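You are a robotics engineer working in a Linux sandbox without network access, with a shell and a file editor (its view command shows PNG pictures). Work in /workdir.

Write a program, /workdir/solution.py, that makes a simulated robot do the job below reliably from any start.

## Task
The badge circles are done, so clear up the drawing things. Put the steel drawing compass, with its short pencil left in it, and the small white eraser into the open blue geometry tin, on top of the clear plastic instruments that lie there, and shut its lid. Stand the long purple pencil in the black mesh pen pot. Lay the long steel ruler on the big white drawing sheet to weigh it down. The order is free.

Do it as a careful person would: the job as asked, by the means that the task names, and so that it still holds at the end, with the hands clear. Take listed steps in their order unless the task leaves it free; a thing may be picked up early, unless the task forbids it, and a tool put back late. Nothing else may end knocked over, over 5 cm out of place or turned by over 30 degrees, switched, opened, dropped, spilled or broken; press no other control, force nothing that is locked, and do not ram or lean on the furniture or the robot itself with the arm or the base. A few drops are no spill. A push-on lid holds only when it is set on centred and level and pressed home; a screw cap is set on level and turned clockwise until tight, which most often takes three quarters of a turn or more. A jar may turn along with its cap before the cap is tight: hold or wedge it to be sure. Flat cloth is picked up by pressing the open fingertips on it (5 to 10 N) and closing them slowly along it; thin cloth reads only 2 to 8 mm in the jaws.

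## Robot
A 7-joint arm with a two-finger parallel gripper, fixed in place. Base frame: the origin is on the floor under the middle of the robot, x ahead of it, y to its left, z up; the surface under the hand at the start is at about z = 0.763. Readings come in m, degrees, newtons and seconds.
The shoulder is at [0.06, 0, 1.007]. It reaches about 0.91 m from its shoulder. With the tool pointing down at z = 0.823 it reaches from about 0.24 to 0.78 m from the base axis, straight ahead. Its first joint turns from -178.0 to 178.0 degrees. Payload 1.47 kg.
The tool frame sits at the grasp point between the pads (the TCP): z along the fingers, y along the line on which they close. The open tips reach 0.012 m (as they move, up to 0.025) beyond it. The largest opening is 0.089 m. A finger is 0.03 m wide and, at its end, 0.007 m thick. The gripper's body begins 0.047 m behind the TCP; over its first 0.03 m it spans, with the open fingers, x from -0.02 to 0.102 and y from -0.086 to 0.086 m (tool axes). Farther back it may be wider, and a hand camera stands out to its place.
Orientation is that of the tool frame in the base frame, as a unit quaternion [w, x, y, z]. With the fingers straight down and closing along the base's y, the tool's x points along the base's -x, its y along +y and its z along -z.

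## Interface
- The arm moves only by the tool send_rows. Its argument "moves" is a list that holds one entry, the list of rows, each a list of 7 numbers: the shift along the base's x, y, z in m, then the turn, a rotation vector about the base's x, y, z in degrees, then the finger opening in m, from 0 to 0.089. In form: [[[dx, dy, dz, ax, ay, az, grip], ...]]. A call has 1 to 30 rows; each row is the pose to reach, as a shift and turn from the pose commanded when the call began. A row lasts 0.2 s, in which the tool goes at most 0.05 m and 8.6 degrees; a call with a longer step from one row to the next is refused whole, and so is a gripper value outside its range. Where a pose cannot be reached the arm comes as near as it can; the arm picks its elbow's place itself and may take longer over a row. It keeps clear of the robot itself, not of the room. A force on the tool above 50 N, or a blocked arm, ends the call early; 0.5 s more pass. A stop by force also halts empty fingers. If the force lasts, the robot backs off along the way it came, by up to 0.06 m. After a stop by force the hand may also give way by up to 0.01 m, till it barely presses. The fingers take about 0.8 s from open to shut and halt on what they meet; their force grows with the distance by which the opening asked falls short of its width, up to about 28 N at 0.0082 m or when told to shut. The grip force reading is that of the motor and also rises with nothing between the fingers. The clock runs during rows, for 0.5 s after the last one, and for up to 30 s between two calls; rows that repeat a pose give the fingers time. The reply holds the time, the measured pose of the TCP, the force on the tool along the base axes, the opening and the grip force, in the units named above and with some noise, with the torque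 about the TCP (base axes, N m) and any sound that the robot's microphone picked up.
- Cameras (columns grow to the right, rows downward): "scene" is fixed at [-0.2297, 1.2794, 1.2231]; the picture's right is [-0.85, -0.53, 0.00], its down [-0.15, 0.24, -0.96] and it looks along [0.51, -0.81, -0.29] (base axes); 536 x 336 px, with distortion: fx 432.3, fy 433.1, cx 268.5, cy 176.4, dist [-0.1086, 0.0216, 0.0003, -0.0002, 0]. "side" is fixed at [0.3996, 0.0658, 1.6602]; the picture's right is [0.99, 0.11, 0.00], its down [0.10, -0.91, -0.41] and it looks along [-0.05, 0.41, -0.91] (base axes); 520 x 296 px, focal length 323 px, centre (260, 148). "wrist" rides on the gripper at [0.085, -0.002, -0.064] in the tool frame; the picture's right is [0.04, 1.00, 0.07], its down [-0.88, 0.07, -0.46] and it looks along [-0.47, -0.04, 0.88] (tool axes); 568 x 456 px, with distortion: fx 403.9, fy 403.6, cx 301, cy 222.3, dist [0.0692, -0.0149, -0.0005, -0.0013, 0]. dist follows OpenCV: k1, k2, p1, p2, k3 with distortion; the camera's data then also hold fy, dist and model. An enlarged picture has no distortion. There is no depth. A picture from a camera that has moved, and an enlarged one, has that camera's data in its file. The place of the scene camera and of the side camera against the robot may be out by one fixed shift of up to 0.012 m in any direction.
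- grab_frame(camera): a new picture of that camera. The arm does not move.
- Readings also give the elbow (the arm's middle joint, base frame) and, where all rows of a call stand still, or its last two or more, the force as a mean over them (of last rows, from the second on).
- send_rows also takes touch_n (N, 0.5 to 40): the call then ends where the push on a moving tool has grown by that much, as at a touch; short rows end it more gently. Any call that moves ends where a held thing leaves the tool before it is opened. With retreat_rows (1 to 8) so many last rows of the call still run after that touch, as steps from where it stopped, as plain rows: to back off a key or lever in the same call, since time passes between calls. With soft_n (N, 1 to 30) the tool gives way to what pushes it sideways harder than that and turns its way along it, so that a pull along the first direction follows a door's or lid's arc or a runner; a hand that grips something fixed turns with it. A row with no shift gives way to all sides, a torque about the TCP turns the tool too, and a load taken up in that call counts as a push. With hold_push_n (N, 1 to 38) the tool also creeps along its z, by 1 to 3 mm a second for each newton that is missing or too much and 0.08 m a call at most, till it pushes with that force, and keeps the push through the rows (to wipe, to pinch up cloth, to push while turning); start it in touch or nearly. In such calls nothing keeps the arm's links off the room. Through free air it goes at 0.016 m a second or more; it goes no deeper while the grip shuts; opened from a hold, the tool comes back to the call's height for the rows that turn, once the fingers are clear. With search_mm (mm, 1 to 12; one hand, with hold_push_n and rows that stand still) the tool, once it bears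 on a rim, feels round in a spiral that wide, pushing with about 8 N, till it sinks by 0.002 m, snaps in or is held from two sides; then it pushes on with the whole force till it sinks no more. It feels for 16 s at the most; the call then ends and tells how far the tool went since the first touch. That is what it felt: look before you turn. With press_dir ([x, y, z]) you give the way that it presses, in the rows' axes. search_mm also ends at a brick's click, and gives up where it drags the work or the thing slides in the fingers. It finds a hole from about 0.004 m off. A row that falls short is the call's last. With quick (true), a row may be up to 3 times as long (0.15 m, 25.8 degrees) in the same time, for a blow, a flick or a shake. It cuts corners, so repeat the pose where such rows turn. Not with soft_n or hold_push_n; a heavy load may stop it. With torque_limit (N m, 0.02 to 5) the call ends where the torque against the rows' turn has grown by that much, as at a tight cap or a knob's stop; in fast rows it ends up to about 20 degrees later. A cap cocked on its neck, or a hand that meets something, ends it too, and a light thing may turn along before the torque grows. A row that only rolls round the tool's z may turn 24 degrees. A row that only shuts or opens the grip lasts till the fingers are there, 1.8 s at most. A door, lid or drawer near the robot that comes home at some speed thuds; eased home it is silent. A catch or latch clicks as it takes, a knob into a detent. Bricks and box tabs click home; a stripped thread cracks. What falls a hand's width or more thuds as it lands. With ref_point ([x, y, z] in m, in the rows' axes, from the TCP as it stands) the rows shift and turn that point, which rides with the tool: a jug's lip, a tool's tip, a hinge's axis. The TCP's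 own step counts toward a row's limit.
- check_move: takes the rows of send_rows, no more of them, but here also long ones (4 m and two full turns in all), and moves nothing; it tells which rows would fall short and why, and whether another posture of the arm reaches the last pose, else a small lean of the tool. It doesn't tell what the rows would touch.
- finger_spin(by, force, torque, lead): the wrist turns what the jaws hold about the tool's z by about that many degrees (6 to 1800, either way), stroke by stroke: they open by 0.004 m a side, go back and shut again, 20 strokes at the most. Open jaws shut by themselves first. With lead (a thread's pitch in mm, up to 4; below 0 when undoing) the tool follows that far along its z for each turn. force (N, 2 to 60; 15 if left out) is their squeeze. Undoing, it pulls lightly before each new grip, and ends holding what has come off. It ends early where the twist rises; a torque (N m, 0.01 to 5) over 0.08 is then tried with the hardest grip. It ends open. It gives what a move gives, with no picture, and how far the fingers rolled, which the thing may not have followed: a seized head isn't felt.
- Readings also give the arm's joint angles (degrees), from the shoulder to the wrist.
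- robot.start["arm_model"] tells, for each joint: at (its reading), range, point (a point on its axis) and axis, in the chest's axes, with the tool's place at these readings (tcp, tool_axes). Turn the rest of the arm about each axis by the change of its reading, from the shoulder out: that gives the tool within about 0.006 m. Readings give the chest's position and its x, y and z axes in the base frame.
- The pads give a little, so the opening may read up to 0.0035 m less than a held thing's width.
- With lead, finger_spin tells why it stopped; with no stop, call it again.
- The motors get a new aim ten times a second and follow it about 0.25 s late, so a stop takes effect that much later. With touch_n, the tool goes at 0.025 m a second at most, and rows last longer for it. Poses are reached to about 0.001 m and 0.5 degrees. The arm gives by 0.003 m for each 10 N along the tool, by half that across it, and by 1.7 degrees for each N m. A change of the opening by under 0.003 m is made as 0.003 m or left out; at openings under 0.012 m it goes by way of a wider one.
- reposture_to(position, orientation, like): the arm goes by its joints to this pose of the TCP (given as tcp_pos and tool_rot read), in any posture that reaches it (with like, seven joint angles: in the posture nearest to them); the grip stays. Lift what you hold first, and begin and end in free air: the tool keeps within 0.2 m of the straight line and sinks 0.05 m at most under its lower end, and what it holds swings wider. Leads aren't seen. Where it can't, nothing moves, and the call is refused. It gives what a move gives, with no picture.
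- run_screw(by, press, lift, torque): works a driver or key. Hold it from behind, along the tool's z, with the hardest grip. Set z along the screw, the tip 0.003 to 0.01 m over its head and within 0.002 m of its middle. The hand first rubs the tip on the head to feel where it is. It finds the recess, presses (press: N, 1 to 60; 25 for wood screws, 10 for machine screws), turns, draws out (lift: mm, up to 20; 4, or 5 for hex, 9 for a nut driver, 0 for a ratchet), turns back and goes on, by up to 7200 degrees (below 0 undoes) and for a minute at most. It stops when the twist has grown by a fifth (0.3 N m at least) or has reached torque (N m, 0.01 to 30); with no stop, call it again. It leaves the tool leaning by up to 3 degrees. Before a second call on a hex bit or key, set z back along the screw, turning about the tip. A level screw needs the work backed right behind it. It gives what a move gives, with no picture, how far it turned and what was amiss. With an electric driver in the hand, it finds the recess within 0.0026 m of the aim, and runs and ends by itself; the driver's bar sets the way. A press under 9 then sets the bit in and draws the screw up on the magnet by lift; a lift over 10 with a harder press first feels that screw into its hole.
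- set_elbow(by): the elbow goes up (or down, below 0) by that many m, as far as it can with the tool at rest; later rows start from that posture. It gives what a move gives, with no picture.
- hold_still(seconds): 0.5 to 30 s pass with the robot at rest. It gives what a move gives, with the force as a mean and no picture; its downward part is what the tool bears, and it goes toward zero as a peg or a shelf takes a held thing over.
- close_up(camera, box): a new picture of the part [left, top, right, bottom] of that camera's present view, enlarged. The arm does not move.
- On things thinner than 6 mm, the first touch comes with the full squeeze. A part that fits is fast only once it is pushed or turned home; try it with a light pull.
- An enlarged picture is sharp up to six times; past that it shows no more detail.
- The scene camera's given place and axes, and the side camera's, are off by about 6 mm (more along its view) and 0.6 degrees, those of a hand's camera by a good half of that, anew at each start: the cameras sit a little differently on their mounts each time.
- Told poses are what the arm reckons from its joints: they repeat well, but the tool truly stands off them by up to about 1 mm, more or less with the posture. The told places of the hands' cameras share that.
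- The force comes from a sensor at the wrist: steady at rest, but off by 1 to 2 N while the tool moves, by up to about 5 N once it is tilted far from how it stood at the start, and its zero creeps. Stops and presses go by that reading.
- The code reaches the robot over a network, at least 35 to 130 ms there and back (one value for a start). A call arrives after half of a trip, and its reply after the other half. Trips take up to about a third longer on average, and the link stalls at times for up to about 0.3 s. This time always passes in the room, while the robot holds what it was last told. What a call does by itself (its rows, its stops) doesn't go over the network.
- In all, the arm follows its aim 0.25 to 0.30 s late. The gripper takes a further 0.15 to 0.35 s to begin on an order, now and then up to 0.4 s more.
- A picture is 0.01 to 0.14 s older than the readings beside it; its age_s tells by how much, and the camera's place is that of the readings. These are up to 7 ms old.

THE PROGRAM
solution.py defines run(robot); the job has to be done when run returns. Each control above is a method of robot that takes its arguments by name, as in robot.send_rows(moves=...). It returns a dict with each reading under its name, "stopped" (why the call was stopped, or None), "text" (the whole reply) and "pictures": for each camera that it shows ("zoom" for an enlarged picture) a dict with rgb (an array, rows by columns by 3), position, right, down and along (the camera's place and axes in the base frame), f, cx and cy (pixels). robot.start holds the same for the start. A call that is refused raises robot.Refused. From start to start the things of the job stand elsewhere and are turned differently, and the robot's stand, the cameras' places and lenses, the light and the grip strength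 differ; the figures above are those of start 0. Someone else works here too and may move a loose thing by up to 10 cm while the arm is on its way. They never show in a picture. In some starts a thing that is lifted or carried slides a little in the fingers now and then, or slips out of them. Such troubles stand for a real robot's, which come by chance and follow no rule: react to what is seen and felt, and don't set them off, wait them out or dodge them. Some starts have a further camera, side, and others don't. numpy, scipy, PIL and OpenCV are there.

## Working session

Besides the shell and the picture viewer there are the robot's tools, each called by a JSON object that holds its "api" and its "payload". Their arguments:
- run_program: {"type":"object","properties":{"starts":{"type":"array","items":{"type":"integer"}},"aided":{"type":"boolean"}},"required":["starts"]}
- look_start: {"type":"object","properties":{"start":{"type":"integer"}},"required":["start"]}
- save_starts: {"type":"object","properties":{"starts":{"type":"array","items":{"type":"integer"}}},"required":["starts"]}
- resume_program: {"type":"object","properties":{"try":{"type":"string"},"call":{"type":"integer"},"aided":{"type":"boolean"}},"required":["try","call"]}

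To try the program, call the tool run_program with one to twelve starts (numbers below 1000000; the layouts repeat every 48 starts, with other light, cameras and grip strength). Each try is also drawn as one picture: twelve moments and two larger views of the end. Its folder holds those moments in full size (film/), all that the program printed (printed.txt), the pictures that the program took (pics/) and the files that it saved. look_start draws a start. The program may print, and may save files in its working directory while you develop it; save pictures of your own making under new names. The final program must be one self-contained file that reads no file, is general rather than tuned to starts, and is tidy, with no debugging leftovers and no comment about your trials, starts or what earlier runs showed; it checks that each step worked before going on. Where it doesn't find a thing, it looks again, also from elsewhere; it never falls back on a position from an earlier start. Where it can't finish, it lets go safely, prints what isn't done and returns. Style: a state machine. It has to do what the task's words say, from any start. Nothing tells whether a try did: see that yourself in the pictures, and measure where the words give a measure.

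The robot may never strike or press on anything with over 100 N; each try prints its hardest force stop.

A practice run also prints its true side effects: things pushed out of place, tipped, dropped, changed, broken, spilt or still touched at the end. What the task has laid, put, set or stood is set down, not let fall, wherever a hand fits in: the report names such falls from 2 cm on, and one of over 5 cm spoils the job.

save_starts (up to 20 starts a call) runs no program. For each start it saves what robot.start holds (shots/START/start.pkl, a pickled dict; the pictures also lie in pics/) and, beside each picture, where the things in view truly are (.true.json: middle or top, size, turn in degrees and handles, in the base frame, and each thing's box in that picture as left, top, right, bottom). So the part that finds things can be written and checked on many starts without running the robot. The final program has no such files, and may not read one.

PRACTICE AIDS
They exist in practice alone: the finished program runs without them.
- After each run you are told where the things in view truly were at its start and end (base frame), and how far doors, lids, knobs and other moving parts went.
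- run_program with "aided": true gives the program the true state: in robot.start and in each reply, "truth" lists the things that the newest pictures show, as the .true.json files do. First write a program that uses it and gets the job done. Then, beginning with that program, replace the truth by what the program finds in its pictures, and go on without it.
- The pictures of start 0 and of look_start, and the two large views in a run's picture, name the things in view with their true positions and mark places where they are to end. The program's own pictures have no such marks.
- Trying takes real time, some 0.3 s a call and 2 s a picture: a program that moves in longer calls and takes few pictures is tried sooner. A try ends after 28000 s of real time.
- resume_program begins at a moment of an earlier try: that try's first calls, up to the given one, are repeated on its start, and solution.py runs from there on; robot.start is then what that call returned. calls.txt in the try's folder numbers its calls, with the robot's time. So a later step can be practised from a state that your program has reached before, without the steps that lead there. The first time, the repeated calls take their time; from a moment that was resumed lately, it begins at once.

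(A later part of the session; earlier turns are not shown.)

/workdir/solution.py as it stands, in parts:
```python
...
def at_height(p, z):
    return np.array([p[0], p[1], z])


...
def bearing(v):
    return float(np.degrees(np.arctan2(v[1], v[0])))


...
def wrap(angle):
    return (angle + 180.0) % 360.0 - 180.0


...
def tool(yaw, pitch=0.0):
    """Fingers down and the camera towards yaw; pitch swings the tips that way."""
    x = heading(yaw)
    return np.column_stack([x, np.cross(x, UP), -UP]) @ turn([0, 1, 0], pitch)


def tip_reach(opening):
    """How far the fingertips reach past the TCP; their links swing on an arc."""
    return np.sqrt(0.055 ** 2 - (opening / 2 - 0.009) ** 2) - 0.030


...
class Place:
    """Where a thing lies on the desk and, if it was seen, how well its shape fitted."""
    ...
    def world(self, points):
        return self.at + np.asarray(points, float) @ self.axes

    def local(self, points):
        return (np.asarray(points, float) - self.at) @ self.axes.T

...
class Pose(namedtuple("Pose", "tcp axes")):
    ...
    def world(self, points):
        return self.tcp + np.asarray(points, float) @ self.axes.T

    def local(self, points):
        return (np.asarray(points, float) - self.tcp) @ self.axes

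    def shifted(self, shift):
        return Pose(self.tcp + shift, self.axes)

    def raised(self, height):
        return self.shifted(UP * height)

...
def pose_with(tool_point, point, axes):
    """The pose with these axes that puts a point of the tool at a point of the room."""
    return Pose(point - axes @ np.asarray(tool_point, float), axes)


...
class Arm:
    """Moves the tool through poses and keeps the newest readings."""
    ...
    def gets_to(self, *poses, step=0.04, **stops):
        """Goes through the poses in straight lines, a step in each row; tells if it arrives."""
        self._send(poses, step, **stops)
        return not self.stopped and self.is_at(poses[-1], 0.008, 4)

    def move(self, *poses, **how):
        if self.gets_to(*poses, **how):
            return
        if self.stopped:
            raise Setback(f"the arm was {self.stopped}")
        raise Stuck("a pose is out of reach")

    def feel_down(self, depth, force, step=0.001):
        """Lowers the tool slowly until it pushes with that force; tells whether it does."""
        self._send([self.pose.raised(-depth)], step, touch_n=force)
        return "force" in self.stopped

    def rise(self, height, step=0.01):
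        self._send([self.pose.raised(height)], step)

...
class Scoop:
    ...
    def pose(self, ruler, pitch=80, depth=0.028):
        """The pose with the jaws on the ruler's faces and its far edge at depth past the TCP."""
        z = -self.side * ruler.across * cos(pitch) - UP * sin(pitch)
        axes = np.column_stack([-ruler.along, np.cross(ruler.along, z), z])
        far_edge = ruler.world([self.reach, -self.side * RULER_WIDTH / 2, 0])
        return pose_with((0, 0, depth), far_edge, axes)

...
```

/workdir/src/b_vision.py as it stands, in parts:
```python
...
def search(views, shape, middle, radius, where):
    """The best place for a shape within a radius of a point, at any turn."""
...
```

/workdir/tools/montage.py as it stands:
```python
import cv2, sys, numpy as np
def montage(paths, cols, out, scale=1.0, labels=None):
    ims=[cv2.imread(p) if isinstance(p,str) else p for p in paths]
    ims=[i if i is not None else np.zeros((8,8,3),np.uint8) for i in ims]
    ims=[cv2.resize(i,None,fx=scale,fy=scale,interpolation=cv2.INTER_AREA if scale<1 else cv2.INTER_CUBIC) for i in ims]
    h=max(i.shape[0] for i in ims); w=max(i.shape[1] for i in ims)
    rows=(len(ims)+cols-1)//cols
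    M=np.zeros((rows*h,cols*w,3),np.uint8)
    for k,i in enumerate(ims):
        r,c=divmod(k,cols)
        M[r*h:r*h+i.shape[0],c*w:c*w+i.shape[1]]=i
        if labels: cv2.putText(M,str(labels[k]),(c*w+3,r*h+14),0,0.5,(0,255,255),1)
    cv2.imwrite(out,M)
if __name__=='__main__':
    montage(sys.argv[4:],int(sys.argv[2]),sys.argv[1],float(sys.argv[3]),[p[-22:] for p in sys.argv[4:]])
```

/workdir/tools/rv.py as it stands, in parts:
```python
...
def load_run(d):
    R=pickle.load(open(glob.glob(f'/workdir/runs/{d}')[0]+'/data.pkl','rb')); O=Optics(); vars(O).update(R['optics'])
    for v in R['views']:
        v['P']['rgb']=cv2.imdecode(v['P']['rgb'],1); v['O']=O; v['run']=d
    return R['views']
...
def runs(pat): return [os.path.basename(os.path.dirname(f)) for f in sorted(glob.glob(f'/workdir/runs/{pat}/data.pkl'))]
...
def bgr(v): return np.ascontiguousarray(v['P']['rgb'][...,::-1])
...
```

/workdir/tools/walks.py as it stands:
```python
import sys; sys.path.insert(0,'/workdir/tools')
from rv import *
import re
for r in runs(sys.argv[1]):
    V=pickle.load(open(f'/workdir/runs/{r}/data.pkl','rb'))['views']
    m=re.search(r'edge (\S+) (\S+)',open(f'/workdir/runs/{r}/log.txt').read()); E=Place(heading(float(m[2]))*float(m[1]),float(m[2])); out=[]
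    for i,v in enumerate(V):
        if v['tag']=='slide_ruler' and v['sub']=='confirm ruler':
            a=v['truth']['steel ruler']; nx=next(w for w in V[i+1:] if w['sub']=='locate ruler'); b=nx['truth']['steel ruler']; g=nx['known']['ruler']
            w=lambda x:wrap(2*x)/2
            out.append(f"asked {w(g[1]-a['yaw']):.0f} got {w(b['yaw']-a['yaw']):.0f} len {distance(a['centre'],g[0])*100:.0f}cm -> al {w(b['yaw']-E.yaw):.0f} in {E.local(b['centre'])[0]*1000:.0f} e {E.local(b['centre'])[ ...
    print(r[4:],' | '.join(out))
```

{"api": "run_program", "payload": {"starts": [144,145,146,147,148,149,150,151,152,153,154,155], "aided": true}}

```text
start 144: the program ran to its end; ended at 1922 s after 1223 calls; force stops 0; side effects: offcut on the floor; white sheet was pushed out of place; picture: runs/031_start144/film.png
truly, at the start (base frame, m): drawing compass middle [0.536, 0.48, 0.759], turned -65.0 degrees; geometry tin inside top [0.493, 0.249, 0.755], turned 129.0 degrees; eraser middle [0.607, 0.299, 0.759], turned 153.0 degrees; geometry tin lid middle [0.451, 0.215, 0.822], turned to 100.0 degrees (shut 0.0, open 115.0); long pencil middle [0.309, 0.416, 0.757], turned 167.0 degrees; steel ruler middle [0.33, 0.252, 0.754], turned 132.0 degrees; drawing sheet middle [0.394, 0.663, 0.753], its own corners [[0.216, 0.699, 0.753], [0.42, 0.483, 0.753], [0.573, 0.627, 0.753], [0.369, 0.843, 0.753]], 100% lying open; set square middle [0.46, 0.29, 0.756], turned 129.0 degrees; geometry tin middle [0.493, 0.249, 0.764], turned 129.0 degrees; compass head middle [0.497, 0.488, 0.759], turned to 11.8 degrees (shut 0.0, open 48.0); protractor middle [0.518, 0.219, 0.756], turned 131.0 degrees; short pencil middle [0.552, 0.474, 0.759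], turned 11.0 degrees; compass needle leg middle [0.533, 0.502, 0.757], turned to 23.6 degrees (shut 6.0, open 90.0); compass clamp nut middle [0.57, 0.469, 0.759], turned to 0.0 degrees (shut 0.0, open 180.0); pen pot middle [0.127, 0.443, 0.802], turned -159.0 degrees
truly, at the end (base frame, m): drawing compass middle [0.482, 0.265, 0.762], turned -122.0 degrees; geometry tin inside top [0.494, 0.253, 0.755], turned 130.0 degrees; eraser middle [0.536, 0.206, 0.763], turned -140.0 degrees; geometry tin lid middle [0.496, 0.255, 0.776], turned to -0.0 degrees (shut 0.0, open 115.0); long pencil middle [0.117, 0.45, 0.825], turned -30.0 degrees; pen pot top [0.127, 0.443, 0.757], turned -159.0 degrees; steel ruler middle [-0.021, 0.572, 0.754], turned -156.0 degrees; drawing sheet middle [-0.12, 0.628, 0.732], its own corners [[-0.234, 0.596, 0.609], [-0.007, 0.486, 0.749], [0.039, 0.691, 0.753], [-0.242, 0.763, 0.737]], 84% lying open; pen pot middle [0.127, 0.443, 0.802], turned -159.0 degrees; left table drawer middle [0.271, 0.529, 0.658], slid to 0.0 (shut 0.0, open 0.3); compass head middle [0.467, 0.302, 0.762], turned to 11.8 degrees (shut 0.0, open 48.0); set square middle [0.46, 0.293, 0.756], turned 130.0 degrees
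truly, parts that move: geometry tin lid turns from 0 (shut) to 115 (open) degrees: 100 at the start, -0 to 110.7 on the way, -0 at the end; compass head turns from 0 (shut) to 48 (open) degrees: 11.8 at the start, 11.8 to 11.8 on the way, 11.8 at the end; compass needle leg turns from 6 (shut) to 90 (open) degrees: 23.6 at the start, 23.6 to 23.6 on the way, 23.6 at the end; compass clamp nut turns from 0 (shut) to 180 (open) degrees: 0 at the start, 0 to 0 on the way, 0 at the end; left table drawer slides from 0 (shut) to 300 (open) mm: 0 at the start, 0 to 0 on the way, 0 at the end
[209 lay_ruler] ruler: the arm was stopped: the held thing left the tool
[339 look_at_sheet] ruler: the sheet is not to be seen
[417 look_at_sheet] ruler: the sheet is not to be seen
[495 look_at_sheet] ruler: the sheet is not to be seen
[573 look_at_sheet] ruler: the sheet is not to be seen
[650 look_at_sheet] ruler: the sheet is not to be seen
[727 look_at_sheet] ruler: the sheet is not to be seen
[804 look_at_sheet] ruler: the sheet is not to be seen
[880 look_at_sheet] ruler: the sheet is not to be seen
[958 look_at_sheet] ruler: the sheet is not to be seen
[1036 look_at_sheet] ruler: the sheet is not to be seen
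[1114 look_at_sheet] ruler: the sheet is not to be seen
[1191 look_at_sheet] ruler: the sheet is not to be seen
[1223 withdraw] Not done: the ruler is not on the drawing sheet.

start 145: the program ran to its end; ended at 435 s after 241 calls; force stops 0; side effects: none; picture: runs/031_start145/film.png
truly, at the start (base frame, m): drawing compass middle [0.522, 0.473, 0.768], turned -47.0 degrees; geometry tin inside top [0.507, 0.229, 0.764], turned 58.0 degrees; eraser middle [0.707, 0.289, 0.768], turned 88.0 degrees; geometry tin lid middle [0.455, 0.262, 0.83], turned to 107.9 degrees (shut 0.0, open 115.0); long pencil middle [0.398, 0.364, 0.766], turned 29.0 degrees; pen pot top [0.249, 0.42, 0.766], turned -51.0 degrees; steel ruler middle [0.236, 0.297, 0.763], turned -46.0 degrees; drawing sheet middle [0.372, 0.648, 0.762], its own corners [[0.193, 0.68, 0.762], [0.401, 0.469, 0.762], [0.551, 0.616, 0.762], [0.342, 0.828, 0.762]], 100% lying open; pen pot middle [0.249, 0.42, 0.811], turned -51.0 degrees; compass head middle [0.483, 0.468, 0.768], turned to 11.8 degrees (shut 0.0, open 48.0); compass needle leg middle [0.514, 0.492, 0.766], turned to 23.6 degrees (shut 6.0, open 90.0); short pencil middle [0.54, 0.471, 0.768], turned 28.0 degrees; left table drawer middle [0.251, 0.512, 0.667], slid to 0.0 (shut 0.0, open 0.3); compass clamp nut middle [0.559, 0.472, 0.768], turned to 0.0 degrees (shut 0.0, open 180.0); geometry tin middle [0.507, 0.229, 0.773], turned 58.0 degrees; set square middle [0.535, 0.274, 0.765], turned 58.0 degrees
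truly, at the end (base frame, m): drawing compass middle [0.507, 0.214, 0.771], turned -13.0 degrees; geometry tin inside top [0.509, 0.232, 0.764], turned 58.0 degrees; eraser middle [0.544, 0.286, 0.771], turned -31.0 degrees; geometry tin lid middle [0.511, 0.23, 0.785], turned to -0.0 degrees (shut 0.0, open 115.0); long pencil middle [0.242, 0.431, 0.833], turned -47.0 degrees; pen pot top [0.249, 0.42, 0.766], turned -51.0 degrees; steel ruler middle [0.376, 0.663, 0.763], turned -19.0 degrees; drawing sheet middle [0.372, 0.648, 0.762], its own corners [[0.193, 0.68, 0.762], [0.402, 0.469, 0.762], [0.551, 0.617, 0.762], [0.342, 0.828, 0.762]], 100% lying open; pen pot middle [0.249, 0.42, 0.811], turned -51.0 degrees; compass needle leg middle [0.489, 0.226, 0.769], turned to 23.6 degrees (shut 6.0, open 90.0); compass head middle [0.477, 0.189, 0.771], turned to 11.8 degrees (shut 0.0, open 48.0); left table drawer middle [0.251, 0.512, 0.667], slid to 0.0 (shut 0.0, open 0.3); geometry tin middle [0.509, 0.232, 0.773], turned 58.0 degrees; protractor middle [0.488, 0.198, 0.765], turned 60.0 degrees; short pencil middle [0.523, 0.223, 0.771], turned 62.0 degrees; set square middle [0.536, 0.277, 0.765], turned 58.0 degrees
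truly, parts that move: geometry tin lid turns from 0 (shut) to 115 (open) degrees: 107.9 at the start, -0 to 108 on the way, -0 at the end; compass head turns from 0 (shut) to 48 (open) degrees: 11.8 at the start, 11.8 to 11.8 on the way, 11.8 at the end; compass needle leg turns from 6 (shut) to 90 (open) degrees: 23.6 at the start, 23.6 to 23.6 on the way, 23.6 at the end; left table drawer slides from 0 (shut) to 300 (open) mm: 0 at the start, 0 to 0 on the way, 0 at the end; compass clamp nut turns from 0 (shut) to 180 (open) degrees: 0 at the start, 0 to 0 on the way, 0 at the end; right table drawer slides from 0 (shut) to 300 (open) mm: 0 at the start, 0 to 0 on the way, 0 at the end
[163 lay_ruler] ruler: the arm was stopped: the held thing left the tool

start 146: the program ran to its end; ended at 421 s after 254 calls; force stops 0; side effects: none; picture: runs/031_start146/film.png
truly, at the start (base frame, m): drawing compass middle [0.46, 0.502, 0.766], turned -43.0 degrees; geometry tin inside top [0.388, 0.319, 0.763], turned 143.0 degrees; eraser middle [0.671, 0.376, 0.767], turned 77.0 degrees; geometry tin lid middle [0.35, 0.268, 0.828], turned to 110.4 degrees (shut 0.0, open 115.0); long pencil middle [0.256, 0.402, 0.764], turned 54.0 degrees; pen pot top [0.021, 0.466, 0.765], turned -153.0 degrees; steel ruler middle [0.204, 0.302, 0.761], turned -33.0 degrees; drawing sheet middle [0.278, 0.677, 0.761], its own corners [[0.097, 0.694, 0.761], [0.322, 0.5, 0.761], [0.459, 0.659, 0.761], [0.234, 0.853, 0.761]], 100% lying open; set square middle [0.345, 0.35, 0.764], turned 143.0 degrees; pen pot middle [0.021, 0.466, 0.81], turned -153.0 degrees; geometry tin middle [0.388, 0.319, 0.772], turned 143.0 degrees; protractor middle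 [0.419, 0.295, 0.764], turned 145.0 degrees; compass head middle [0.421, 0.495, 0.766], turned to 11.8 degrees (shut 0.0, open 48.0); compass needle leg middle [0.45, 0.521, 0.764], turned to 23.6 degrees (shut 6.0, open 90.0); short pencil middle [0.478, 0.502, 0.766], turned 32.0 degrees
truly, at the end (base frame, m): drawing compass middle [0.373, 0.327, 0.77], turned -109.0 degrees; geometry tin inside top [0.388, 0.319, 0.763], turned 143.0 degrees; eraser middle [0.44, 0.284, 0.77], turned 54.0 degrees; geometry tin lid middle [0.39, 0.322, 0.784], turned to -0.0 degrees (shut 0.0, open 115.0); long pencil middle [0.009, 0.467, 0.832], turned -14.0 degrees; pen pot top [0.021, 0.466, 0.765], turned -153.0 degrees; steel ruler middle [0.281, 0.688, 0.762], turned -14.0 degrees; drawing sheet middle [0.278, 0.677, 0.761], its own corners [[0.097, 0.694, 0.761], [0.322, 0.5, 0.761], [0.459, 0.659, 0.761], [0.234, 0.853, 0.761]], 100% lying open; pen pot middle [0.021, 0.466, 0.81], turned -153.0 degrees; left table drawer middle [0.17, 0.531, 0.666], slid to 0.0 (shut 0.0, open 0.3); compass head middle [0.35, 0.36, 0.77], turned to 11.8 degrees (shut 0.0, open 48.0); set square middle [0.346, 0.351, 0.764], turned 143.0 degrees; short pencil middle [0.38, 0.311, 0.77], turned -33.0 degrees; compass needle leg middle [0.386, 0.344, 0.768], turned to 23.6 degrees (shut 6.0, open 90.0); geometry tin middle [0.388, 0.319, 0.772], turned 143.0 degrees
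truly, parts that move: geometry tin lid turns from 0 (shut) to 115 (open) degrees: 110.4 at the start, -0 to 110.4 on the way, -0 at the end; compass head turns from 0 (shut) to 48 (open) degrees: 11.8 at the start, 11.8 to 11.8 on the way, 11.8 at the end; compass needle leg turns from 6 (shut) to 90 (open) degrees: 23.6 at the start, 23.6 to 23.6 on the way, 23.6 at the end; compass clamp nut turns from 0 (shut) to 180 (open) degrees: 0 at the start, 0 to 0 on the way, 0 at the end; left table drawer slides from 0 (shut) to 300 (open) mm: 0 at the start, 0 to 0 on the way, 0 at the end; glue stick knob turns from 0 (shut) to 180 (open) degrees: -0 at the start, -0 to -0 on the way, -0 at the end
[173 lay_ruler] ruler: the arm was stopped: the held thing left the tool

start 147: the program ran to its end; ended at 509 s after 303 calls; force stops 0; side effects: none; picture: runs/031_start147/film.png
truly, at the start (base frame, m): drawing compass middle [0.496, 0.553, 0.764], turned -41.0 degrees; geometry tin inside top [0.506, 0.307, 0.761], turned 112.0 degrees; eraser middle [0.664, 0.36, 0.765], turned 79.0 degrees; geometry tin lid middle [0.463, 0.289, 0.829], turned to 89.8 degrees (shut 0.0, open 115.0); long pencil middle [0.308, 0.438, 0.762], turned -69.0 degrees; pen pot top [0.045, 0.668, 0.763], turned -71.0 degrees; steel ruler middle [0.224, 0.402, 0.759], turned -36.0 degrees; drawing sheet middle [0.329, 0.737, 0.759], its own corners [[0.148, 0.755, 0.759], [0.373, 0.561, 0.759], [0.51, 0.72, 0.759], [0.285, 0.914, 0.759]], 100% lying open; pen pot middle [0.045, 0.668, 0.808], turned -71.0 degrees; compass head middle [0.457, 0.544, 0.764], turned to 11.8 degrees (shut 0.0, open 48.0); compass needle leg middle [0.485, 0.572, 0.762],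 turned to 23.6 degrees (shut 6.0, open 90.0); short pencil middle [0.514, 0.553, 0.764], turned 34.0 degrees
truly, at the end (base frame, m): drawing compass middle [0.521, 0.296, 0.767], turned 40.0 degrees; geometry tin inside top [0.507, 0.308, 0.761], turned 112.0 degrees; eraser middle [0.485, 0.367, 0.768], turned 23.0 degrees; geometry tin lid middle [0.51, 0.309, 0.781], turned to -0.0 degrees (shut 0.0, open 115.0); long pencil middle [0.021, 0.675, 0.84], turned 162.0 degrees; pen pot top [0.045, 0.668, 0.763], turned -71.0 degrees; steel ruler middle [0.342, 0.74, 0.76], turned -67.0 degrees; drawing sheet middle [0.329, 0.737, 0.759], its own corners [[0.148, 0.755, 0.759], [0.373, 0.561, 0.759], [0.51, 0.719, 0.759], [0.286, 0.914, 0.759]], 100% lying open; pen pot middle [0.045, 0.668, 0.808], turned -71.0 degrees; paper offcut middle [0.081, 0.879, 0.759], its own corners [[0.041, 0.876, 0.759], [0.114, 0.858, 0.759], [0.12, 0.881, 0.759], [0.047, 0.899, 0.759]], 100% lying open
truly, parts that move: geometry tin lid turns from 0 (shut) to 115 (open) degrees: 89.8 at the start, -0 to 110.4 on the way, -0 at the end; compass head turns from 0 (shut) to 48 (open) degrees: 11.8 at the start, 11.8 to 11.8 on the way, 11.8 at the end; compass needle leg turns from 6 (shut) to 90 (open) degrees: 23.6 at the start, 23.6 to 23.6 on the way, 23.6 at the end; compass clamp nut turns from 0 (shut) to 180 (open) degrees: 0 at the start, 0 to 0 on the way, 0 at the end; left table drawer slides from 0 (shut) to 300 (open) mm: 0 at the start, 0 to 0 on the way, 0 at the end
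[69 pick_eraser] eraser: the eraser is no longer where it was
[171 lay_ruler] ruler: the arm was stopped: the held thing left the tool

start 148: the program ran to its end; ended at 429 s after 257 calls; force stops 0; side effects: none; picture: runs/031_start148/film.png
truly, at the start (base frame, m): drawing compass middle [0.535, 0.464, 0.761], turned -50.0 degrees; geometry tin inside top [0.484, 0.233, 0.757], turned 149.0 degrees; eraser middle [0.629, 0.321, 0.761], turned -179.0 degrees; geometry tin lid middle [0.453, 0.183, 0.823], turned to 105.5 degrees (shut 0.0, open 115.0); long pencil middle [0.364, 0.344, 0.759], turned 83.0 degrees; pen pot top [0.098, 0.48, 0.759], turned 163.0 degrees; steel ruler middle [0.277, 0.313, 0.756], turned 127.0 degrees; drawing sheet middle [0.364, 0.647, 0.755], its own corners [[0.185, 0.679, 0.755], [0.394, 0.467, 0.755], [0.544, 0.615, 0.755], [0.335, 0.826, 0.755]], 100% lying open; pen pot middle [0.098, 0.48, 0.804], turned 163.0 degrees; paper offcut middle [0.128, 0.808, 0.755], its own corners [[0.089, 0.809, 0.755], [0.16, 0.784, 0.755], [0.167, 0.807, 0.755], [0.096, 0.831, 0.755]], 100% lying open; left table drawer middle [0.244, 0.51, 0.66], slid to 0.0 (shut 0.0, open 0.3)
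truly, at the end (base frame, m): drawing compass middle [0.468, 0.242, 0.764], turned -104.0 degrees; geometry tin inside top [0.483, 0.234, 0.757], turned 149.0 degrees; eraser middle [0.538, 0.204, 0.765], turned -121.0 degrees; geometry tin lid middle [0.485, 0.237, 0.778], turned to -0.0 degrees (shut 0.0, open 115.0); long pencil middle [0.086, 0.481, 0.826], turned -18.0 degrees; pen pot top [0.098, 0.48, 0.759], turned 163.0 degrees; steel ruler middle [0.38, 0.651, 0.756], turned 109.0 degrees; drawing sheet middle [0.364, 0.646, 0.755], its own corners [[0.185, 0.679, 0.755], [0.392, 0.467, 0.755], [0.543, 0.613, 0.755], [0.336, 0.826, 0.755]], 100% lying open; pen pot middle [0.098, 0.48, 0.804], turned 163.0 degrees; left table drawer middle [0.244, 0.51, 0.66], slid to 0.0 (shut 0.0, open 0.3)
truly, parts that move: geometry tin lid turns from 0 (shut) to 115 (open) degrees: 105.5 at the start, -0 to 110.6 on the way, -0 at the end; left table drawer slides from 0 (shut) to 300 (open) mm: 0 at the start, 0 to 0 on the way, 0 at the end; compass head turns from 0 (shut) to 48 (open) degrees: 11.8 at the start, 11.8 to 11.8 on the way, 11.8 at the end; compass needle leg turns from 6 (shut) to 90 (open) degrees: 23.6 at the start, 23.6 to 23.6 on the way, 23.6 at the end; compass clamp nut turns from 0 (shut) to 180 (open) degrees: 0 at the start, 0 to 0 on the way, 0 at the end
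[178 lay_ruler] ruler: the arm was stopped: the held thing left the tool

start 149: the program ran to its end; ended at 681 s after 381 calls; force stops 0; side effects: none; picture: runs/031_start149/film.png
truly, at the start (base frame, m): drawing compass middle [0.627, 0.431, 0.761], turned -68.0 degrees; geometry tin inside top [0.594, 0.186, 0.757], turned 107.0 degrees; eraser middle [0.722, 0.226, 0.761], turned 102.0 degrees; geometry tin lid middle [0.536, 0.169, 0.823], turned to 107.0 degrees (shut 0.0, open 115.0); long pencil middle [0.361, 0.387, 0.759], turned 107.0 degrees; pen pot top [0.283, 0.528, 0.759], turned -92.0 degrees; steel ruler middle [0.31, 0.285, 0.756], turned -48.0 degrees; drawing sheet middle [0.477, 0.627, 0.755], its own corners [[0.303, 0.678, 0.755], [0.488, 0.446, 0.755], [0.652, 0.576, 0.755], [0.467, 0.809, 0.755]], 100% lying open; geometry tin middle [0.594, 0.186, 0.766], turned 107.0 degrees; protractor middle [0.605, 0.149, 0.758], turned 109.0 degrees; set square middle [0.579, 0.237, 0.758], turned 107.0 degrees
truly, at the end (base frame, m): drawing compass middle [0.606, 0.176, 0.764], turned 36.0 degrees; geometry tin inside top [0.595, 0.187, 0.757], turned 107.0 degrees; eraser middle [0.578, 0.248, 0.764], turned 16.0 degrees; geometry tin lid middle [0.598, 0.188, 0.778], turned to -0.0 degrees (shut 0.0, open 115.0); long pencil middle [0.274, 0.536, 0.827], turned -46.0 degrees; pen pot top [0.283, 0.528, 0.759], turned -92.0 degrees; steel ruler middle [0.48, 0.64, 0.756], turned -25.0 degrees; drawing sheet middle [0.477, 0.628, 0.756], its own corners [[0.303, 0.678, 0.759], [0.487, 0.446, 0.755], [0.652, 0.577, 0.755], [0.467, 0.809, 0.755]], 100% lying open; pen pot middle [0.283, 0.528, 0.804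], turned -92.0 degrees
truly, parts that move: geometry tin lid turns from 0 (shut) to 115 (open) degrees: 107 at the start, -0 to 107 on the way, -0 at the end; compass head turns from 0 (shut) to 48 (open) degrees: 11.8 at the start, 11.8 to 11.8 on the way, 11.8 at the end; compass needle leg turns from 6 (shut) to 90 (open) degrees: 23.6 at the start, 23.6 to 23.6 on the way, 23.6 at the end; compass clamp nut turns from 0 (shut) to 180 (open) degrees: 0 at the start, 0 to 0 on the way, 0 at the end
[157 lay_ruler] ruler: the arm was stopped: the held thing left the tool

start 150: the program ran to its end; ended at 510 s after 303 calls; force stops 0; side effects: none; picture: runs/031_start150/film.png
truly, at the start (base frame, m): drawing compass middle [0.492, 0.483, 0.768], turned -25.0 degrees; geometry tin inside top [0.457, 0.272, 0.765], turned 144.0 degrees; eraser middle [0.588, 0.393, 0.769], turned -117.0 degrees; geometry tin lid middle [0.423, 0.226, 0.831], turned to 103.5 degrees (shut 0.0, open 115.0); long pencil middle [0.25, 0.395, 0.766], turned 120.0 degrees; pen pot top [0.06, 0.511, 0.767], turned -38.0 degrees; steel ruler middle [0.203, 0.346, 0.763], turned -42.0 degrees; drawing sheet middle [0.332, 0.667, 0.763], its own corners [[0.151, 0.689, 0.763], [0.371, 0.49, 0.763], [0.512, 0.645, 0.763], [0.293, 0.845, 0.763]], 100% lying open; pen pot middle [0.06, 0.511, 0.812], turned -38.0 degrees; left table drawer middle [0.219, 0.524, 0.668], slid to 0.0 (shut 0.0, open 0.3); compass head middle [0.457, 0.464, 0.768], turned to 11.8 degrees (shut 0.0, open 48.0); set square middle [0.415, 0.304, 0.766], turned 144.0 degrees; compass needle leg middle [0.476, 0.498, 0.766], turned to 23.6 degrees (shut 6.0, open 90.0)
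truly, at the end (base frame, m): drawing compass middle [0.443, 0.281, 0.772], turned -108.0 degrees; geometry tin inside top [0.458, 0.273, 0.765], turned 144.0 degrees; eraser middle [0.511, 0.239, 0.772], turned -126.0 degrees; geometry tin lid middle [0.46, 0.275, 0.786], turned to -0.0 degrees (shut 0.0, open 115.0); long pencil middle [0.048, 0.514, 0.834], turned -19.0 degrees; pen pot top [0.06, 0.511, 0.767], turned -38.0 degrees; steel ruler middle [0.344, 0.67, 0.764], turned -68.0 degrees; drawing sheet middle [0.332, 0.667, 0.763], its own corners [[0.151, 0.689, 0.763], [0.371, 0.49, 0.763], [0.512, 0.645, 0.763], [0.292, 0.845, 0.763]], 100% lying open; pen pot middle [0.06, 0.511, 0.812], turned -38.0 degrees; left table drawer middle [0.219, 0.524, 0.668], slid to 0.0 (shut 0.0, open 0.3)
truly, parts that move: geometry tin lid turns from 0 (shut) to 115 (open) degrees: 103.5 at the start, -0 to 110.7 on the way, -0 at the end; left table drawer slides from 0 (shut) to 300 (open) mm: 0 at the start, 0 to 0 on the way, 0 at the end; compass head turns from 0 (shut) to 48 (open) degrees: 11.8 at the start, 11.8 to 11.8 on the way, 11.8 at the end; compass needle leg turns from 6 (shut) to 90 (open) degrees: 23.6 at the start, 23.6 to 23.6 on the way, 23.6 at the end; right table drawer slides from 0 (shut) to 300 (open) mm: 0 at the start, 0 to 0 on the way, 0 at the end; compass clamp nut turns from 0 (shut) to 180 (open) degrees: 0 at the start, 0 to 0 on the way, 0 at the end
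[100 shut_lid] lid: the tin is no longer where it was
[179 lay_ruler] ruler: the arm was stopped: the held thing left the tool

start 151: the program ran to its end; ended at 442 s after 244 calls; force stops 0; side effects: none; picture: runs/031_start151/film.png
truly, at the start (base frame, m): drawing compass middle [0.497, 0.504, 0.766], turned -39.0 degrees; geometry tin inside top [0.431, 0.297, 0.763], turned -172.0 degrees; eraser middle [0.642, 0.352, 0.767], turned 90.0 degrees; geometry tin lid middle [0.439, 0.24, 0.829], turned to 102.9 degrees (shut 0.0, open 115.0); long pencil middle [0.287, 0.434, 0.764], turned 94.0 degrees; pen pot top [0.012, 0.611, 0.765], turned -69.0 degrees; steel ruler middle [0.33, 0.196, 0.761], turned 139.0 degrees; drawing sheet middle [0.32, 0.665, 0.761], its own corners [[0.139, 0.681, 0.761], [0.365, 0.489, 0.761], [0.501, 0.649, 0.761], [0.275, 0.841, 0.761]], 100% lying open; pen pot middle [0.012, 0.611, 0.81], turned -69.0 degrees; paper offcut middle [0.07, 0.804, 0.761], its own corners [[0.031, 0.801, 0.761], [0.104, 0.783, 0.761], [0.109, 0.807, 0.761], [0.037, 0.825, 0.761]], 100% lying open
truly, at the end (base frame, m): drawing compass middle [0.419, 0.297, 0.769], turned -65.0 degrees; geometry tin inside top [0.435, 0.302, 0.763], turned -173.0 degrees; eraser middle [0.497, 0.311, 0.77], turned 97.0 degrees; geometry tin lid middle [0.434, 0.305, 0.783], turned to -0.0 degrees (shut 0.0, open 115.0); long pencil middle [-0.001, 0.612, 0.832], turned -13.0 degrees; pen pot top [0.012, 0.611, 0.765], turned -69.0 degrees; steel ruler middle [0.323, 0.681, 0.761], turned 167.0 degrees; drawing sheet middle [0.32, 0.665, 0.761], its own corners [[0.139, 0.682, 0.761], [0.365, 0.489, 0.761], [0.501,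 0.649, 0.764], [0.275, 0.842, 0.761]], 100% lying open; pen pot middle [0.012, 0.611, 0.81], turned -69.0 degrees; paper offcut middle [0.07, 0.804, 0.761], its own corners [[0.031, 0.801, 0.761], [0.104, 0.783, 0.761], [0.109, 0.807, 0.761], [0.037, 0.825, 0.761]], 100% lying open
truly, parts that move: geometry tin lid turns from 0 (shut) to 115 (open) degrees: 102.9 at the start, -0 to 110.2 on the way, -0 at the end; compass head turns from 0 (shut) to 48 (open) degrees: 11.8 at the start, 11.8 to 11.8 on the way, 11.8 at the end; compass needle leg turns from 6 (shut) to 90 (open) degrees: 23.6 at the start, 23.6 to 23.6 on the way, 23.6 at the end; compass clamp nut turns from 0 (shut) to 180 (open) degrees: 0 at the start, 0 to 0 on the way, 0 at the end
[166 lay_ruler] ruler: the arm was stopped: the held thing left the tool

start 152: the program ran to its end; ended at 578 s after 330 calls; force stops 0; side effects: none; picture: runs/031_start152/film.png
truly, at the start (base frame, m): drawing compass middle [0.64, 0.404, 0.761], turned -39.0 degrees; geometry tin inside top [0.571, 0.183, 0.758], turned 139.0 degrees; eraser middle [0.766, 0.24, 0.762], turned 107.0 degrees; geometry tin lid middle [0.54, 0.147, 0.826], turned to 91.3 degrees (shut 0.0, open 115.0); long pencil middle [0.463, 0.319, 0.759], turned -169.0 degrees; pen pot top [0.173, 0.531, 0.76], turned -127.0 degrees; steel ruler middle [0.407, 0.175, 0.756], turned -54.0 degrees; drawing sheet middle [0.503, 0.598, 0.756], its own corners [[0.329, 0.649, 0.756], [0.512, 0.416, 0.756], [0.677, 0.546, 0.756], [0.494, 0.779, 0.756]], 100% lying open; pen pot middle [0.173, 0.531, 0.805], turned -127.0 degrees
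truly, at the end (base frame, m): drawing compass middle [0.558, 0.194, 0.764], turned -114.0 degrees; geometry tin inside top [0.572, 0.184, 0.758], turned 139.0 degrees; eraser middle [0.621, 0.144, 0.765], turned 50.0 degrees; geometry tin lid middle [0.574, 0.186, 0.778], turned to -0.0 degrees (shut 0.0, open 115.0); long pencil middle [0.161, 0.54, 0.829], turned 148.0 degrees; pen pot top [0.173, 0.53, 0.76], turned -127.0 degrees; steel ruler middle [0.512, 0.61, 0.757], turned -24.0 degrees; drawing sheet middle [0.504, 0.597, 0.756], its own corners [[0.329, 0.648, 0.756], [0.514, 0.416, 0.756], [0.679, 0.547, 0.756], [0.493, 0.779, 0.756]], 100% lying open; pen pot middle [0.173, 0.53, 0.805], turned -127.0 degrees; paper offcut middle [0.286, 0.784, 0.756], its own corners [[0.247, 0.789, 0.756], [0.315, 0.757, 0.756], [0.325, 0.779, 0.756], [0.257, 0.811, 0.756]], 100% lying open
truly, parts that move: geometry tin lid turns from 0 (shut) to 115 (open) degrees: 91.3 at the start, -0 to 110.1 on the way, -0 at the end; compass head turns from 0 (shut) to 48 (open) degrees: 11.8 at the start, 11.8 to 11.8 on the way, 11.8 at the end; compass needle leg turns from 6 (shut) to 90 (open) degrees: 23.6 at the start, 23.6 to 23.6 on the way, 23.6 at the end; compass clamp nut turns from 0 (shut) to 180 (open) degrees: 0 at the start, 0 to 0 on the way, 0 at the end
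[138 slide_ruler] ruler: the ruler is no longer where it was
[200 lay_ruler] ruler: the arm was stopped: the held thing left the tool

start 153: the program ran to its end; ended at 481 s after 284 calls; force stops 0; side effects: none; picture: runs/031_start153/film.png
truly, at the start (base frame, m): drawing compass middle [0.57, 0.451, 0.763], turned -37.0 degrees; geometry tin inside top [0.556, 0.174, 0.759], turned 133.0 degrees; eraser middle [0.734, 0.274, 0.763], turned 13.0 degrees; geometry tin lid middle [0.522, 0.142, 0.827], turned to 90.0 degrees (shut 0.0, open 115.0); long pencil middle [0.442, 0.361, 0.761], turned -19.0 degrees; pen pot top [0.191, 0.604, 0.761], turned 81.0 degrees; steel ruler middle [0.178, 0.462, 0.758], turned 123.0 degrees; drawing sheet middle [0.422, 0.637, 0.757], its own corners [[0.245, 0.674, 0.757], [0.446, 0.456, 0.757], [0.6, 0.599, 0.757], [0.399, 0.817, 0.757]], 100% lying open; pen pot middle [0.191, 0.604, 0.806], turned 81.0 degrees; left table drawer middle [0.298, 0.504, 0.662], slid to 0.0 (shut 0.0, open 0.3)
truly, at the end (base frame, m): drawing compass middle [0.544, 0.184, 0.766], turned -117.0 degrees; geometry tin inside top [0.557, 0.174, 0.759], turned 133.0 degrees; eraser middle [0.602, 0.13, 0.767], turned 44.0 degrees; geometry tin lid middle [0.559, 0.177, 0.78], turned to -0.0 degrees (shut 0.0, open 115.0); long pencil middle [0.182, 0.613, 0.828], turned -34.0 degrees; pen pot top [0.191, 0.604, 0.761], turned 81.0 degrees; steel ruler middle [0.431, 0.638, 0.758], turned 105.0 degrees; drawing sheet middle [0.427, 0.638, 0.757], its own corners [[0.248, 0.673, 0.757], [0.454, 0.458, 0.757], [0.605, 0.603, 0.757], [0.4, 0.818, 0.757]], 100% lying open; pen pot middle [0.191, 0.604,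 0.806], turned 81.0 degrees; paper offcut middle [0.191, 0.805, 0.757], its own corners [[0.152, 0.807, 0.757], [0.222, 0.781, 0.757], [0.231, 0.803, 0.757], [0.161, 0.83, 0.757]], 100% lying open; paper offcut middle [0.27, 0.861, 0.757], its own corners [[0.257, 0.891, 0.757], [0.252, 0.833, 0.757], [0.282, 0.83, 0.757], [0.288, 0.888, 0.757]], 100% lying open
truly, parts that move: geometry tin lid turns from 0 (shut) to 115 (open) degrees: 90 at the start, -0 to 109.7 on the way, -0 at the end; left table drawer slides from 0 (shut) to 300 (open) mm: 0 at the start, 0 to 0 on the way, 0 at the end; compass head turns from 0 (shut) to 48 (open) degrees: 11.8 at the start, 11.8 to 11.8 on the way, 11.8 at the end; compass needle leg turns from 6 (shut) to 90 (open) degrees: 23.6 at the start, 23.6 to 23.6 on the way, 23.6 at the end; compass clamp nut turns from 0 (shut) to 180 (open) degrees: 0 at the start, 0 to 0 on the way, 0 at the end
[163 lay_ruler] ruler: the arm was stopped: the held thing left the tool

start 154: the program ran to its end; ended at 445 s after 256 calls; force stops 0; side effects: none; picture: runs/031_start154/film.png
truly, at the start (base frame, m): drawing compass middle [0.566, 0.385, 0.757], turned -30.0 degrees; geometry tin inside top [0.528, 0.143, 0.753], turned 97.0 degrees; eraser middle [0.765, 0.235, 0.757], turned 76.0 degrees; geometry tin lid middle [0.469, 0.136, 0.819], turned to 105.0 degrees (shut 0.0, open 115.0); long pencil middle [0.405, 0.347, 0.755], turned -89.0 degrees; pen pot top [0.198, 0.561, 0.755], turned -48.0 degrees; steel ruler middle [0.283, 0.24, 0.752], turned -54.0 degrees; drawing sheet middle [0.414, 0.595, 0.751], its own corners [[0.238, 0.64, 0.751], [0.431, 0.414, 0.751], [0.59, 0.551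, 0.751], [0.397, 0.776, 0.751]], 100% lying open; pen pot middle [0.198, 0.561, 0.8], turned -48.0 degrees; compass head middle [0.529, 0.37, 0.757], turned to 11.8 degrees (shut 0.0, open 48.0); compass needle leg middle [0.552, 0.402, 0.755], turned to 23.6 degrees (shut 6.0, open 90.0); left table drawer middle [0.285, 0.467, 0.656], slid to 0.0 (shut 0.0, open 0.3); short pencil middle [0.583, 0.389, 0.757], turned 45.0 degrees; compass clamp nut middle [0.601, 0.395, 0.757], turned to 0.0 degrees (shut 0.0, open 180.0); set square middle [0.521, 0.196, 0.754], turned 97.0 degrees
truly, at the end (base frame, m): drawing compass middle [0.538, 0.129, 0.76], turned 25.0 degrees; geometry tin inside top [0.528, 0.144, 0.753], turned 97.0 degrees; eraser middle [0.522, 0.206, 0.76], turned -173.0 degrees; geometry tin lid middle [0.531, 0.144, 0.774], turned to -0.0 degrees (shut 0.0, open 115.0); long pencil middle [0.178, 0.574, 0.832], turned 147.0 degrees; pen pot top [0.197, 0.562, 0.755], turned -48.0 degrees; steel ruler middle [0.419, 0.607, 0.752], turned -23.0 degrees; drawing sheet middle [0.417, 0.608, 0.751], its own corners [[0.246, 0.671, 0.751], [0.414, 0.426, 0.751], [0.587, 0.545, 0.751], [0.419, 0.79, 0.751]], 100% lying open; pen pot middle [0.197, 0.562, 0.8], turned -48.0 degrees; left table drawer middle [0.285, 0.467, 0.656], slid to 0.0 (shut 0.0, open 0.3); paper offcut middle [0.189, 0.772, 0.751], its own corners [[0.15, 0.776, 0.751], [0.219, 0.747, 0.751], [0.228, 0.769, 0.751], [0.159, 0.798, 0.751]], 100% lying open; paper offcut middle [0.27, 0.825, 0.751], its own corners [[0.258, 0.856, 0.751], [0.25, 0.798, 0.751], [0.281, 0.794, 0.751], [0.289, 0.851, 0.751]], 100% lying open
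truly, parts that move: geometry tin lid turns from 0 (shut) to 115 (open) degrees: 105 at the start, -0 to 110.7 on the way, -0 at the end; compass head turns from 0 (shut) to 48 (open) degrees: 11.8 at the start, 11.8 to 11.8 on the way, 11.8 at the end; compass needle leg turns from 6 (shut) to 90 (open) degrees: 23.6 at the start, 23.6 to 23.6 on the way, 23.6 at the end; left table drawer slides from 0 (shut) to 300 (open) mm: 0 at the start, 0 to 0 on the way, 0 at the end; compass clamp nut turns from 0 (shut) to 180 (open) degrees: 0 at the start, 0 to 0 on the way, 0 at the end; right table drawer slides from 0 (shut) to 300 (open) mm: 0 at the start, 0 to 0 on the way, 0 at the end; glue stick knob turns from 0 (shut) to 180 (open) degrees: -0 at the start, -0 to -0 on the way, -0 at the end; stapler arm turns from 0 (shut) to 6 (open) degrees: -0 at the start, -0 to -0 on the way, -0 at the end
[178 lay_ruler] ruler: the arm was stopped: the held thing left the tool

start 155: the program ran to its end; ended at 447 s after 248 calls; force stops 0; side effects: none; picture: runs/031_start155/film.png
truly, at the start (base frame, m): drawing compass middle [0.535, 0.459, 0.774], turned -31.0 degrees; geometry tin inside top [0.557, 0.242, 0.771], turned 140.0 degrees; eraser middle [0.671, 0.282, 0.775], turned -139.0 degrees; geometry tin lid middle [0.522, 0.2, 0.838], turned to 100.0 degrees (shut 0.0, open 115.0); long pencil middle [0.391, 0.348, 0.773], turned -102.0 degrees; pen pot top [0.096, 0.569, 0.773], turned 86.0 degrees; steel ruler middle [0.301, 0.287, 0.769], turned -50.0 degrees; drawing sheet middle [0.383, 0.642, 0.769], its own corners [[0.203, 0.669, 0.769], [0.418, 0.464, 0.769], [0.563, 0.616, 0.769], [0.348, 0.821, 0.769]],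 100% lying open; pen pot middle [0.096, 0.569, 0.818], turned 86.0 degrees; left table drawer middle [0.267, 0.502, 0.674], slid to 0.0 (shut 0.0, open 0.3)
truly, at the end (base frame, m): drawing compass middle [0.544, 0.251, 0.778], turned -111.0 degrees; geometry tin inside top [0.558, 0.242, 0.771], turned 140.0 degrees; eraser middle [0.608, 0.204, 0.778], turned -129.0 degrees; geometry tin lid middle [0.56, 0.244, 0.792], turned to -0.0 degrees (shut 0.0, open 115.0); long pencil middle [0.074, 0.578, 0.85], turned 158.0 degrees; pen pot top [0.096, 0.569, 0.773], turned 86.0 degrees; steel ruler middle [0.397, 0.648, 0.77], turned -70.0 degrees; drawing sheet middle [0.383, 0.643, 0.769], its own corners [[0.203, 0.669, 0.769], [0.418, 0.464, 0.769], [0.563, 0.616, 0.769], [0.348, 0.821, 0.769]], 100% lying open; pen pot middle [0.096, 0.569, 0.818], turned 86.0 degrees; left table drawer middle [0.267, 0.502, 0.674], slid to 0.0 (shut 0.0, open 0.3); paper offcut middle [0.142, 0.796, 0.769], its own corners [[0.102, 0.795, 0.769], [0.174, 0.773, 0.769], [0.181, 0.796, 0.769], [0.109, 0.818, 0.769]], 100% lying open
truly, parts that move: geometry tin lid turns from 0 (shut) to 115 (open) degrees: 100 at the start, -0 to 110 on the way, -0 at the end; left table drawer slides from 0 (shut) to 300 (open) mm: 0 at the start, 0 to 0 on the way, 0 at the end; compass head turns from 0 (shut) to 48 (open) degrees: 11.8 at the start, 11.8 to 11.8 on the way, 11.8 at the end; compass clamp nut turns from 0 (shut) to 180 (open) degrees: 0 at the start, 0 to 0 on the way, 0 at the end; compass needle leg turns from 6 (shut) to 90 (open) degrees: 23.6 at the start, 23.6 to 23.6 on the way, 23.6 at the end
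[171 lay_ruler] ruler: the arm was stopped: the held thing left the tool
```

```bash
cd /workdir; python3 tools/walks.py '031*'; grep -v '   \. ' runs/031_start144/log.txt | awk -F'[][ ]' '$2>=205 && $2<=262' | grep -v 'STATE\|unreach' | cut -c1-200; python3 - <<'E'
import sys; sys.path.insert(0,'/workdir/tools')
from rv import *
import re
ims=[];lab=[]
for r in runs('031*'):
    n=int(re.search(r'\[(\d+) \S+ PRINT FAULT',open(f'runs/{r}/log.txt').read())[1])
    V=load_run(r); c=[v for v in V if v['n']>n and v['sub']=='locate ruler'] or [v for v in V if v['n']>n]
    v=c[1] if len(c)>1 and c[1]['n']-c[0]['n']<6 else c[0]
    ims.append(bgr(v)); lab.append(f"{r} {v['n']}")
montage(ims,4,'/workdir/tmp/m.png',0.62,lab)
E
```

```text
[209 380s] PRINT FAULT drop ruler
[209 388s] PRINT ruler: the arm was stopped: the held thing left the tool
[215 398s]  seek look_at_sheet sheet at [0.395  0.6623] yaw 133 err 0.7mm -0d score 0.88 seen 1.00
[224 408s]  seek size_up_ruler ruler at [0.4576 0.5619] yaw 167 err 0.6mm -0d score 0.58 seen 1.00
[253 443s]  confirm ruler at [0.4577 0.5618] yaw 167 err 0.7mm -0d score 0.59 seen 0.70 known off 1
[257 449s] MOVED long pencil [-0.006 -0.01   0.   ] now [0.303, 0.406, 0.757] tcp [0.4274, 0.4768, 0.7787] last seen at call 256
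[257 449s] MOVED drawing sheet [-0.023 -0.08   0.   ] now [0.372, 0.583, 0.753] tcp [0.4274, 0.4768, 0.7787] last seen at call 256
[258 455s] MOVED long pencil [-0.008 -0.011  0.   ] now [0.295, 0.395, 0.757] tcp [0.3047, 0.4919, 0.7786] last seen at call 257
[258 455s] MOVED drawing sheet [-0.101  0.024  0.   ] now [0.271, 0.607, 0.753] tcp [0.3047, 0.4919, 0.7786] last seen at call 257
[259 462s] MOVED drawing sheet [-0.126  0.09   0.   ] now [0.145, 0.697, 0.753] tcp [0.1791, 0.5826, 0.7786] last seen at call 258
[260 468s] MOVED drawing sheet [-0.144 -0.002 -0.001] now [0.001, 0.695, 0.752] tcp [0.0607, 0.591, 0.7787] last seen at call 259
[261 475s] MOVED drawing sheet [-0.122 -0.056 -0.017] now [-0.121, 0.639, 0.735] tcp [-0.02, 0.582, 0.7784] last seen at call 260
[262 482s] MOVED drawing sheet [ 0.001 -0.009 -0.003] now [-0.12, 0.63, 0.732] tcp [-0.0198, 0.5749, 0.7785] last seen at call 261Traceback (most recent call last):
  File "/workdir/tools/walks.py", line 9, in <module>
    a=v['truth']['steel ruler']; nx=next(w for w in V[i+1:] if w['sub']=='locate ruler'); b=nx['truth']['steel ruler']; g=nx['known']['ruler']
                                    ~~~~^^^^^^^^^^^^^^^^^^^^^^^^^^^^^^^^^^^^^^^^^^^^^^^^
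StopIteration
```

View /workdir/tmp/m.png

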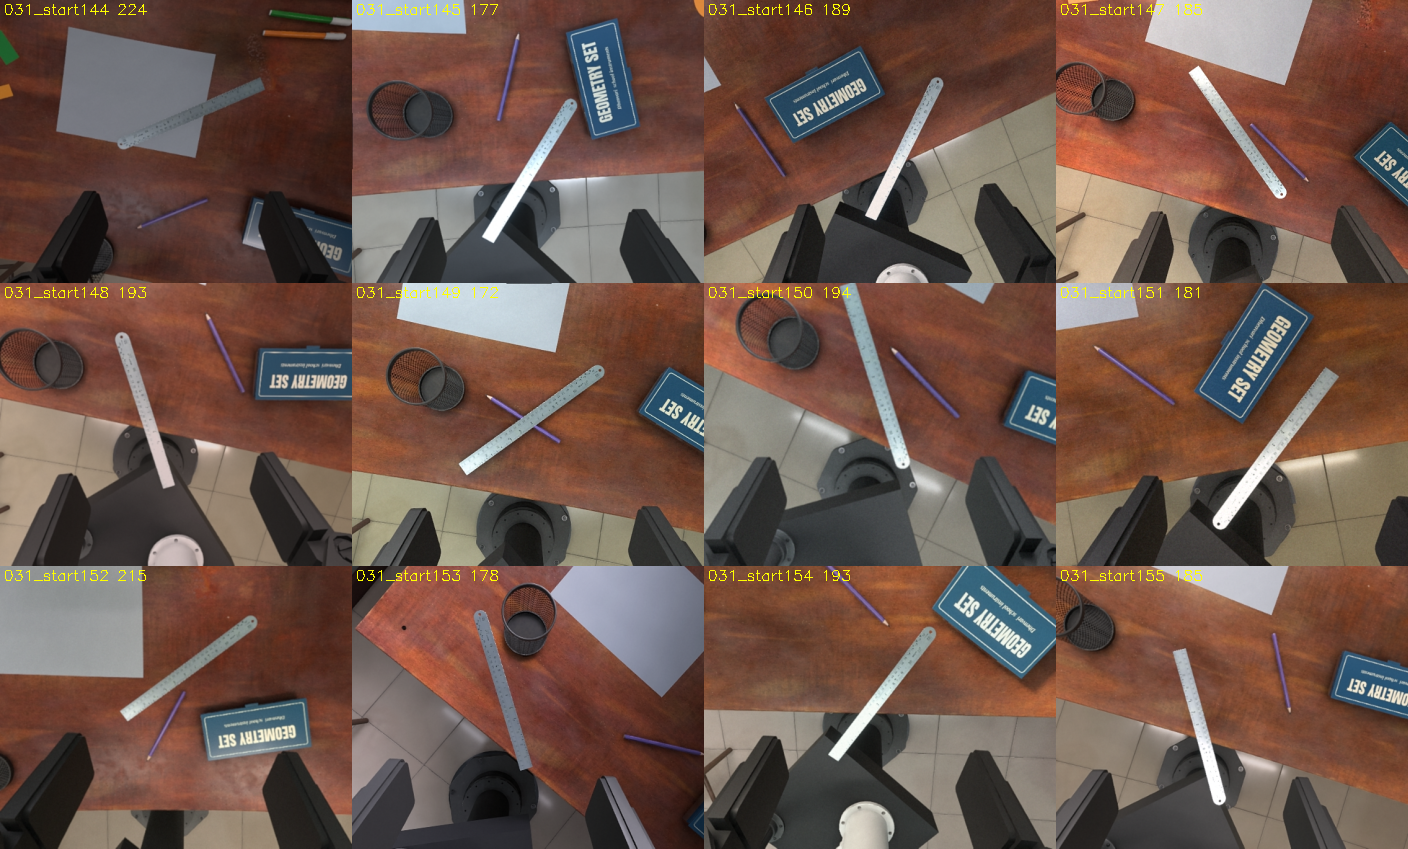

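```bash
cd /workdir && cp solution.py tmp/dev_solution.py && cat > exp/e20.py <<'E'

np.set_printoptions(precision=3,suppress=True)
def run(robot):
    arm=Arm(robot); arm.grip=0
    def T():
        t={x['name']:x for x in robot.grab_frame(camera='scene')['truth'] if 'centre' in x}
        r=t['steel ruler']; c=np.array(t['drawing sheet']['own_corners'])
        return Place(at_height(r['centre'],0.7535),r['yaw']),Place(c.mean(0),bearing(c[1]-c[0]))
    def drag(tag,off,depth,move,step=0.0075):
        r,s=T()
        if r.along[0]<0: r=Place(r.at,r.yaw+180)
        p=pose_with((0,0,tip_reach(0)),r.world([off,0,0]),tool(r.yaw+(90 if off>0.14 else 0)))
        arm.move(p.raised(0.03)); arm.move(p.raised(0.006),step=0.01); arm.feel_down(0.014,3); arm.rise(-depth); f0=arm.force
        arm.gets_to(arm.pose.shifted(np.array(move)@r.axes),step=step); f1=arm.force; arm.rise(0.03)
        r2,s2=T(); print(tag,'f',f0,f1,'ruler',r.local(r2.at)[:2],round(wrap(2*(r2.yaw-r.yaw))/2),'sheet',((s2.at-s.at)@r.axes.T)[:2],round(s2.yaw-s.yaw))
    drag('end pull',0.15,0.003,[0.03,0,0])
    drag('end push',0.15,0.003,[-0.03,0,0])
    drag('end side',0.15,0.003,[0,0.03,0])
    drag('0.12 side',0.12,0.003,[0,-0.03,0])
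    drag('0.12 pull',0.12,0.005,[0.03,0,0])
    drag('0.08 push',0.08,0.005,[-0.03,0,0])
    drag('mid light',0,0.0015,[0,0.03,0])
    drag('mid light',0,0.002,[-0.03,0,0])
    drag('mid',0,0.005,[0.03,0,0])
E
cat src/[a-d]_*.py exp/e20.py > solution.py; grep '^25[23] ' runs/031_start144/calls.txt
```

```text
252 443.1 s send_rows
253 443.2 s grab_frame
```

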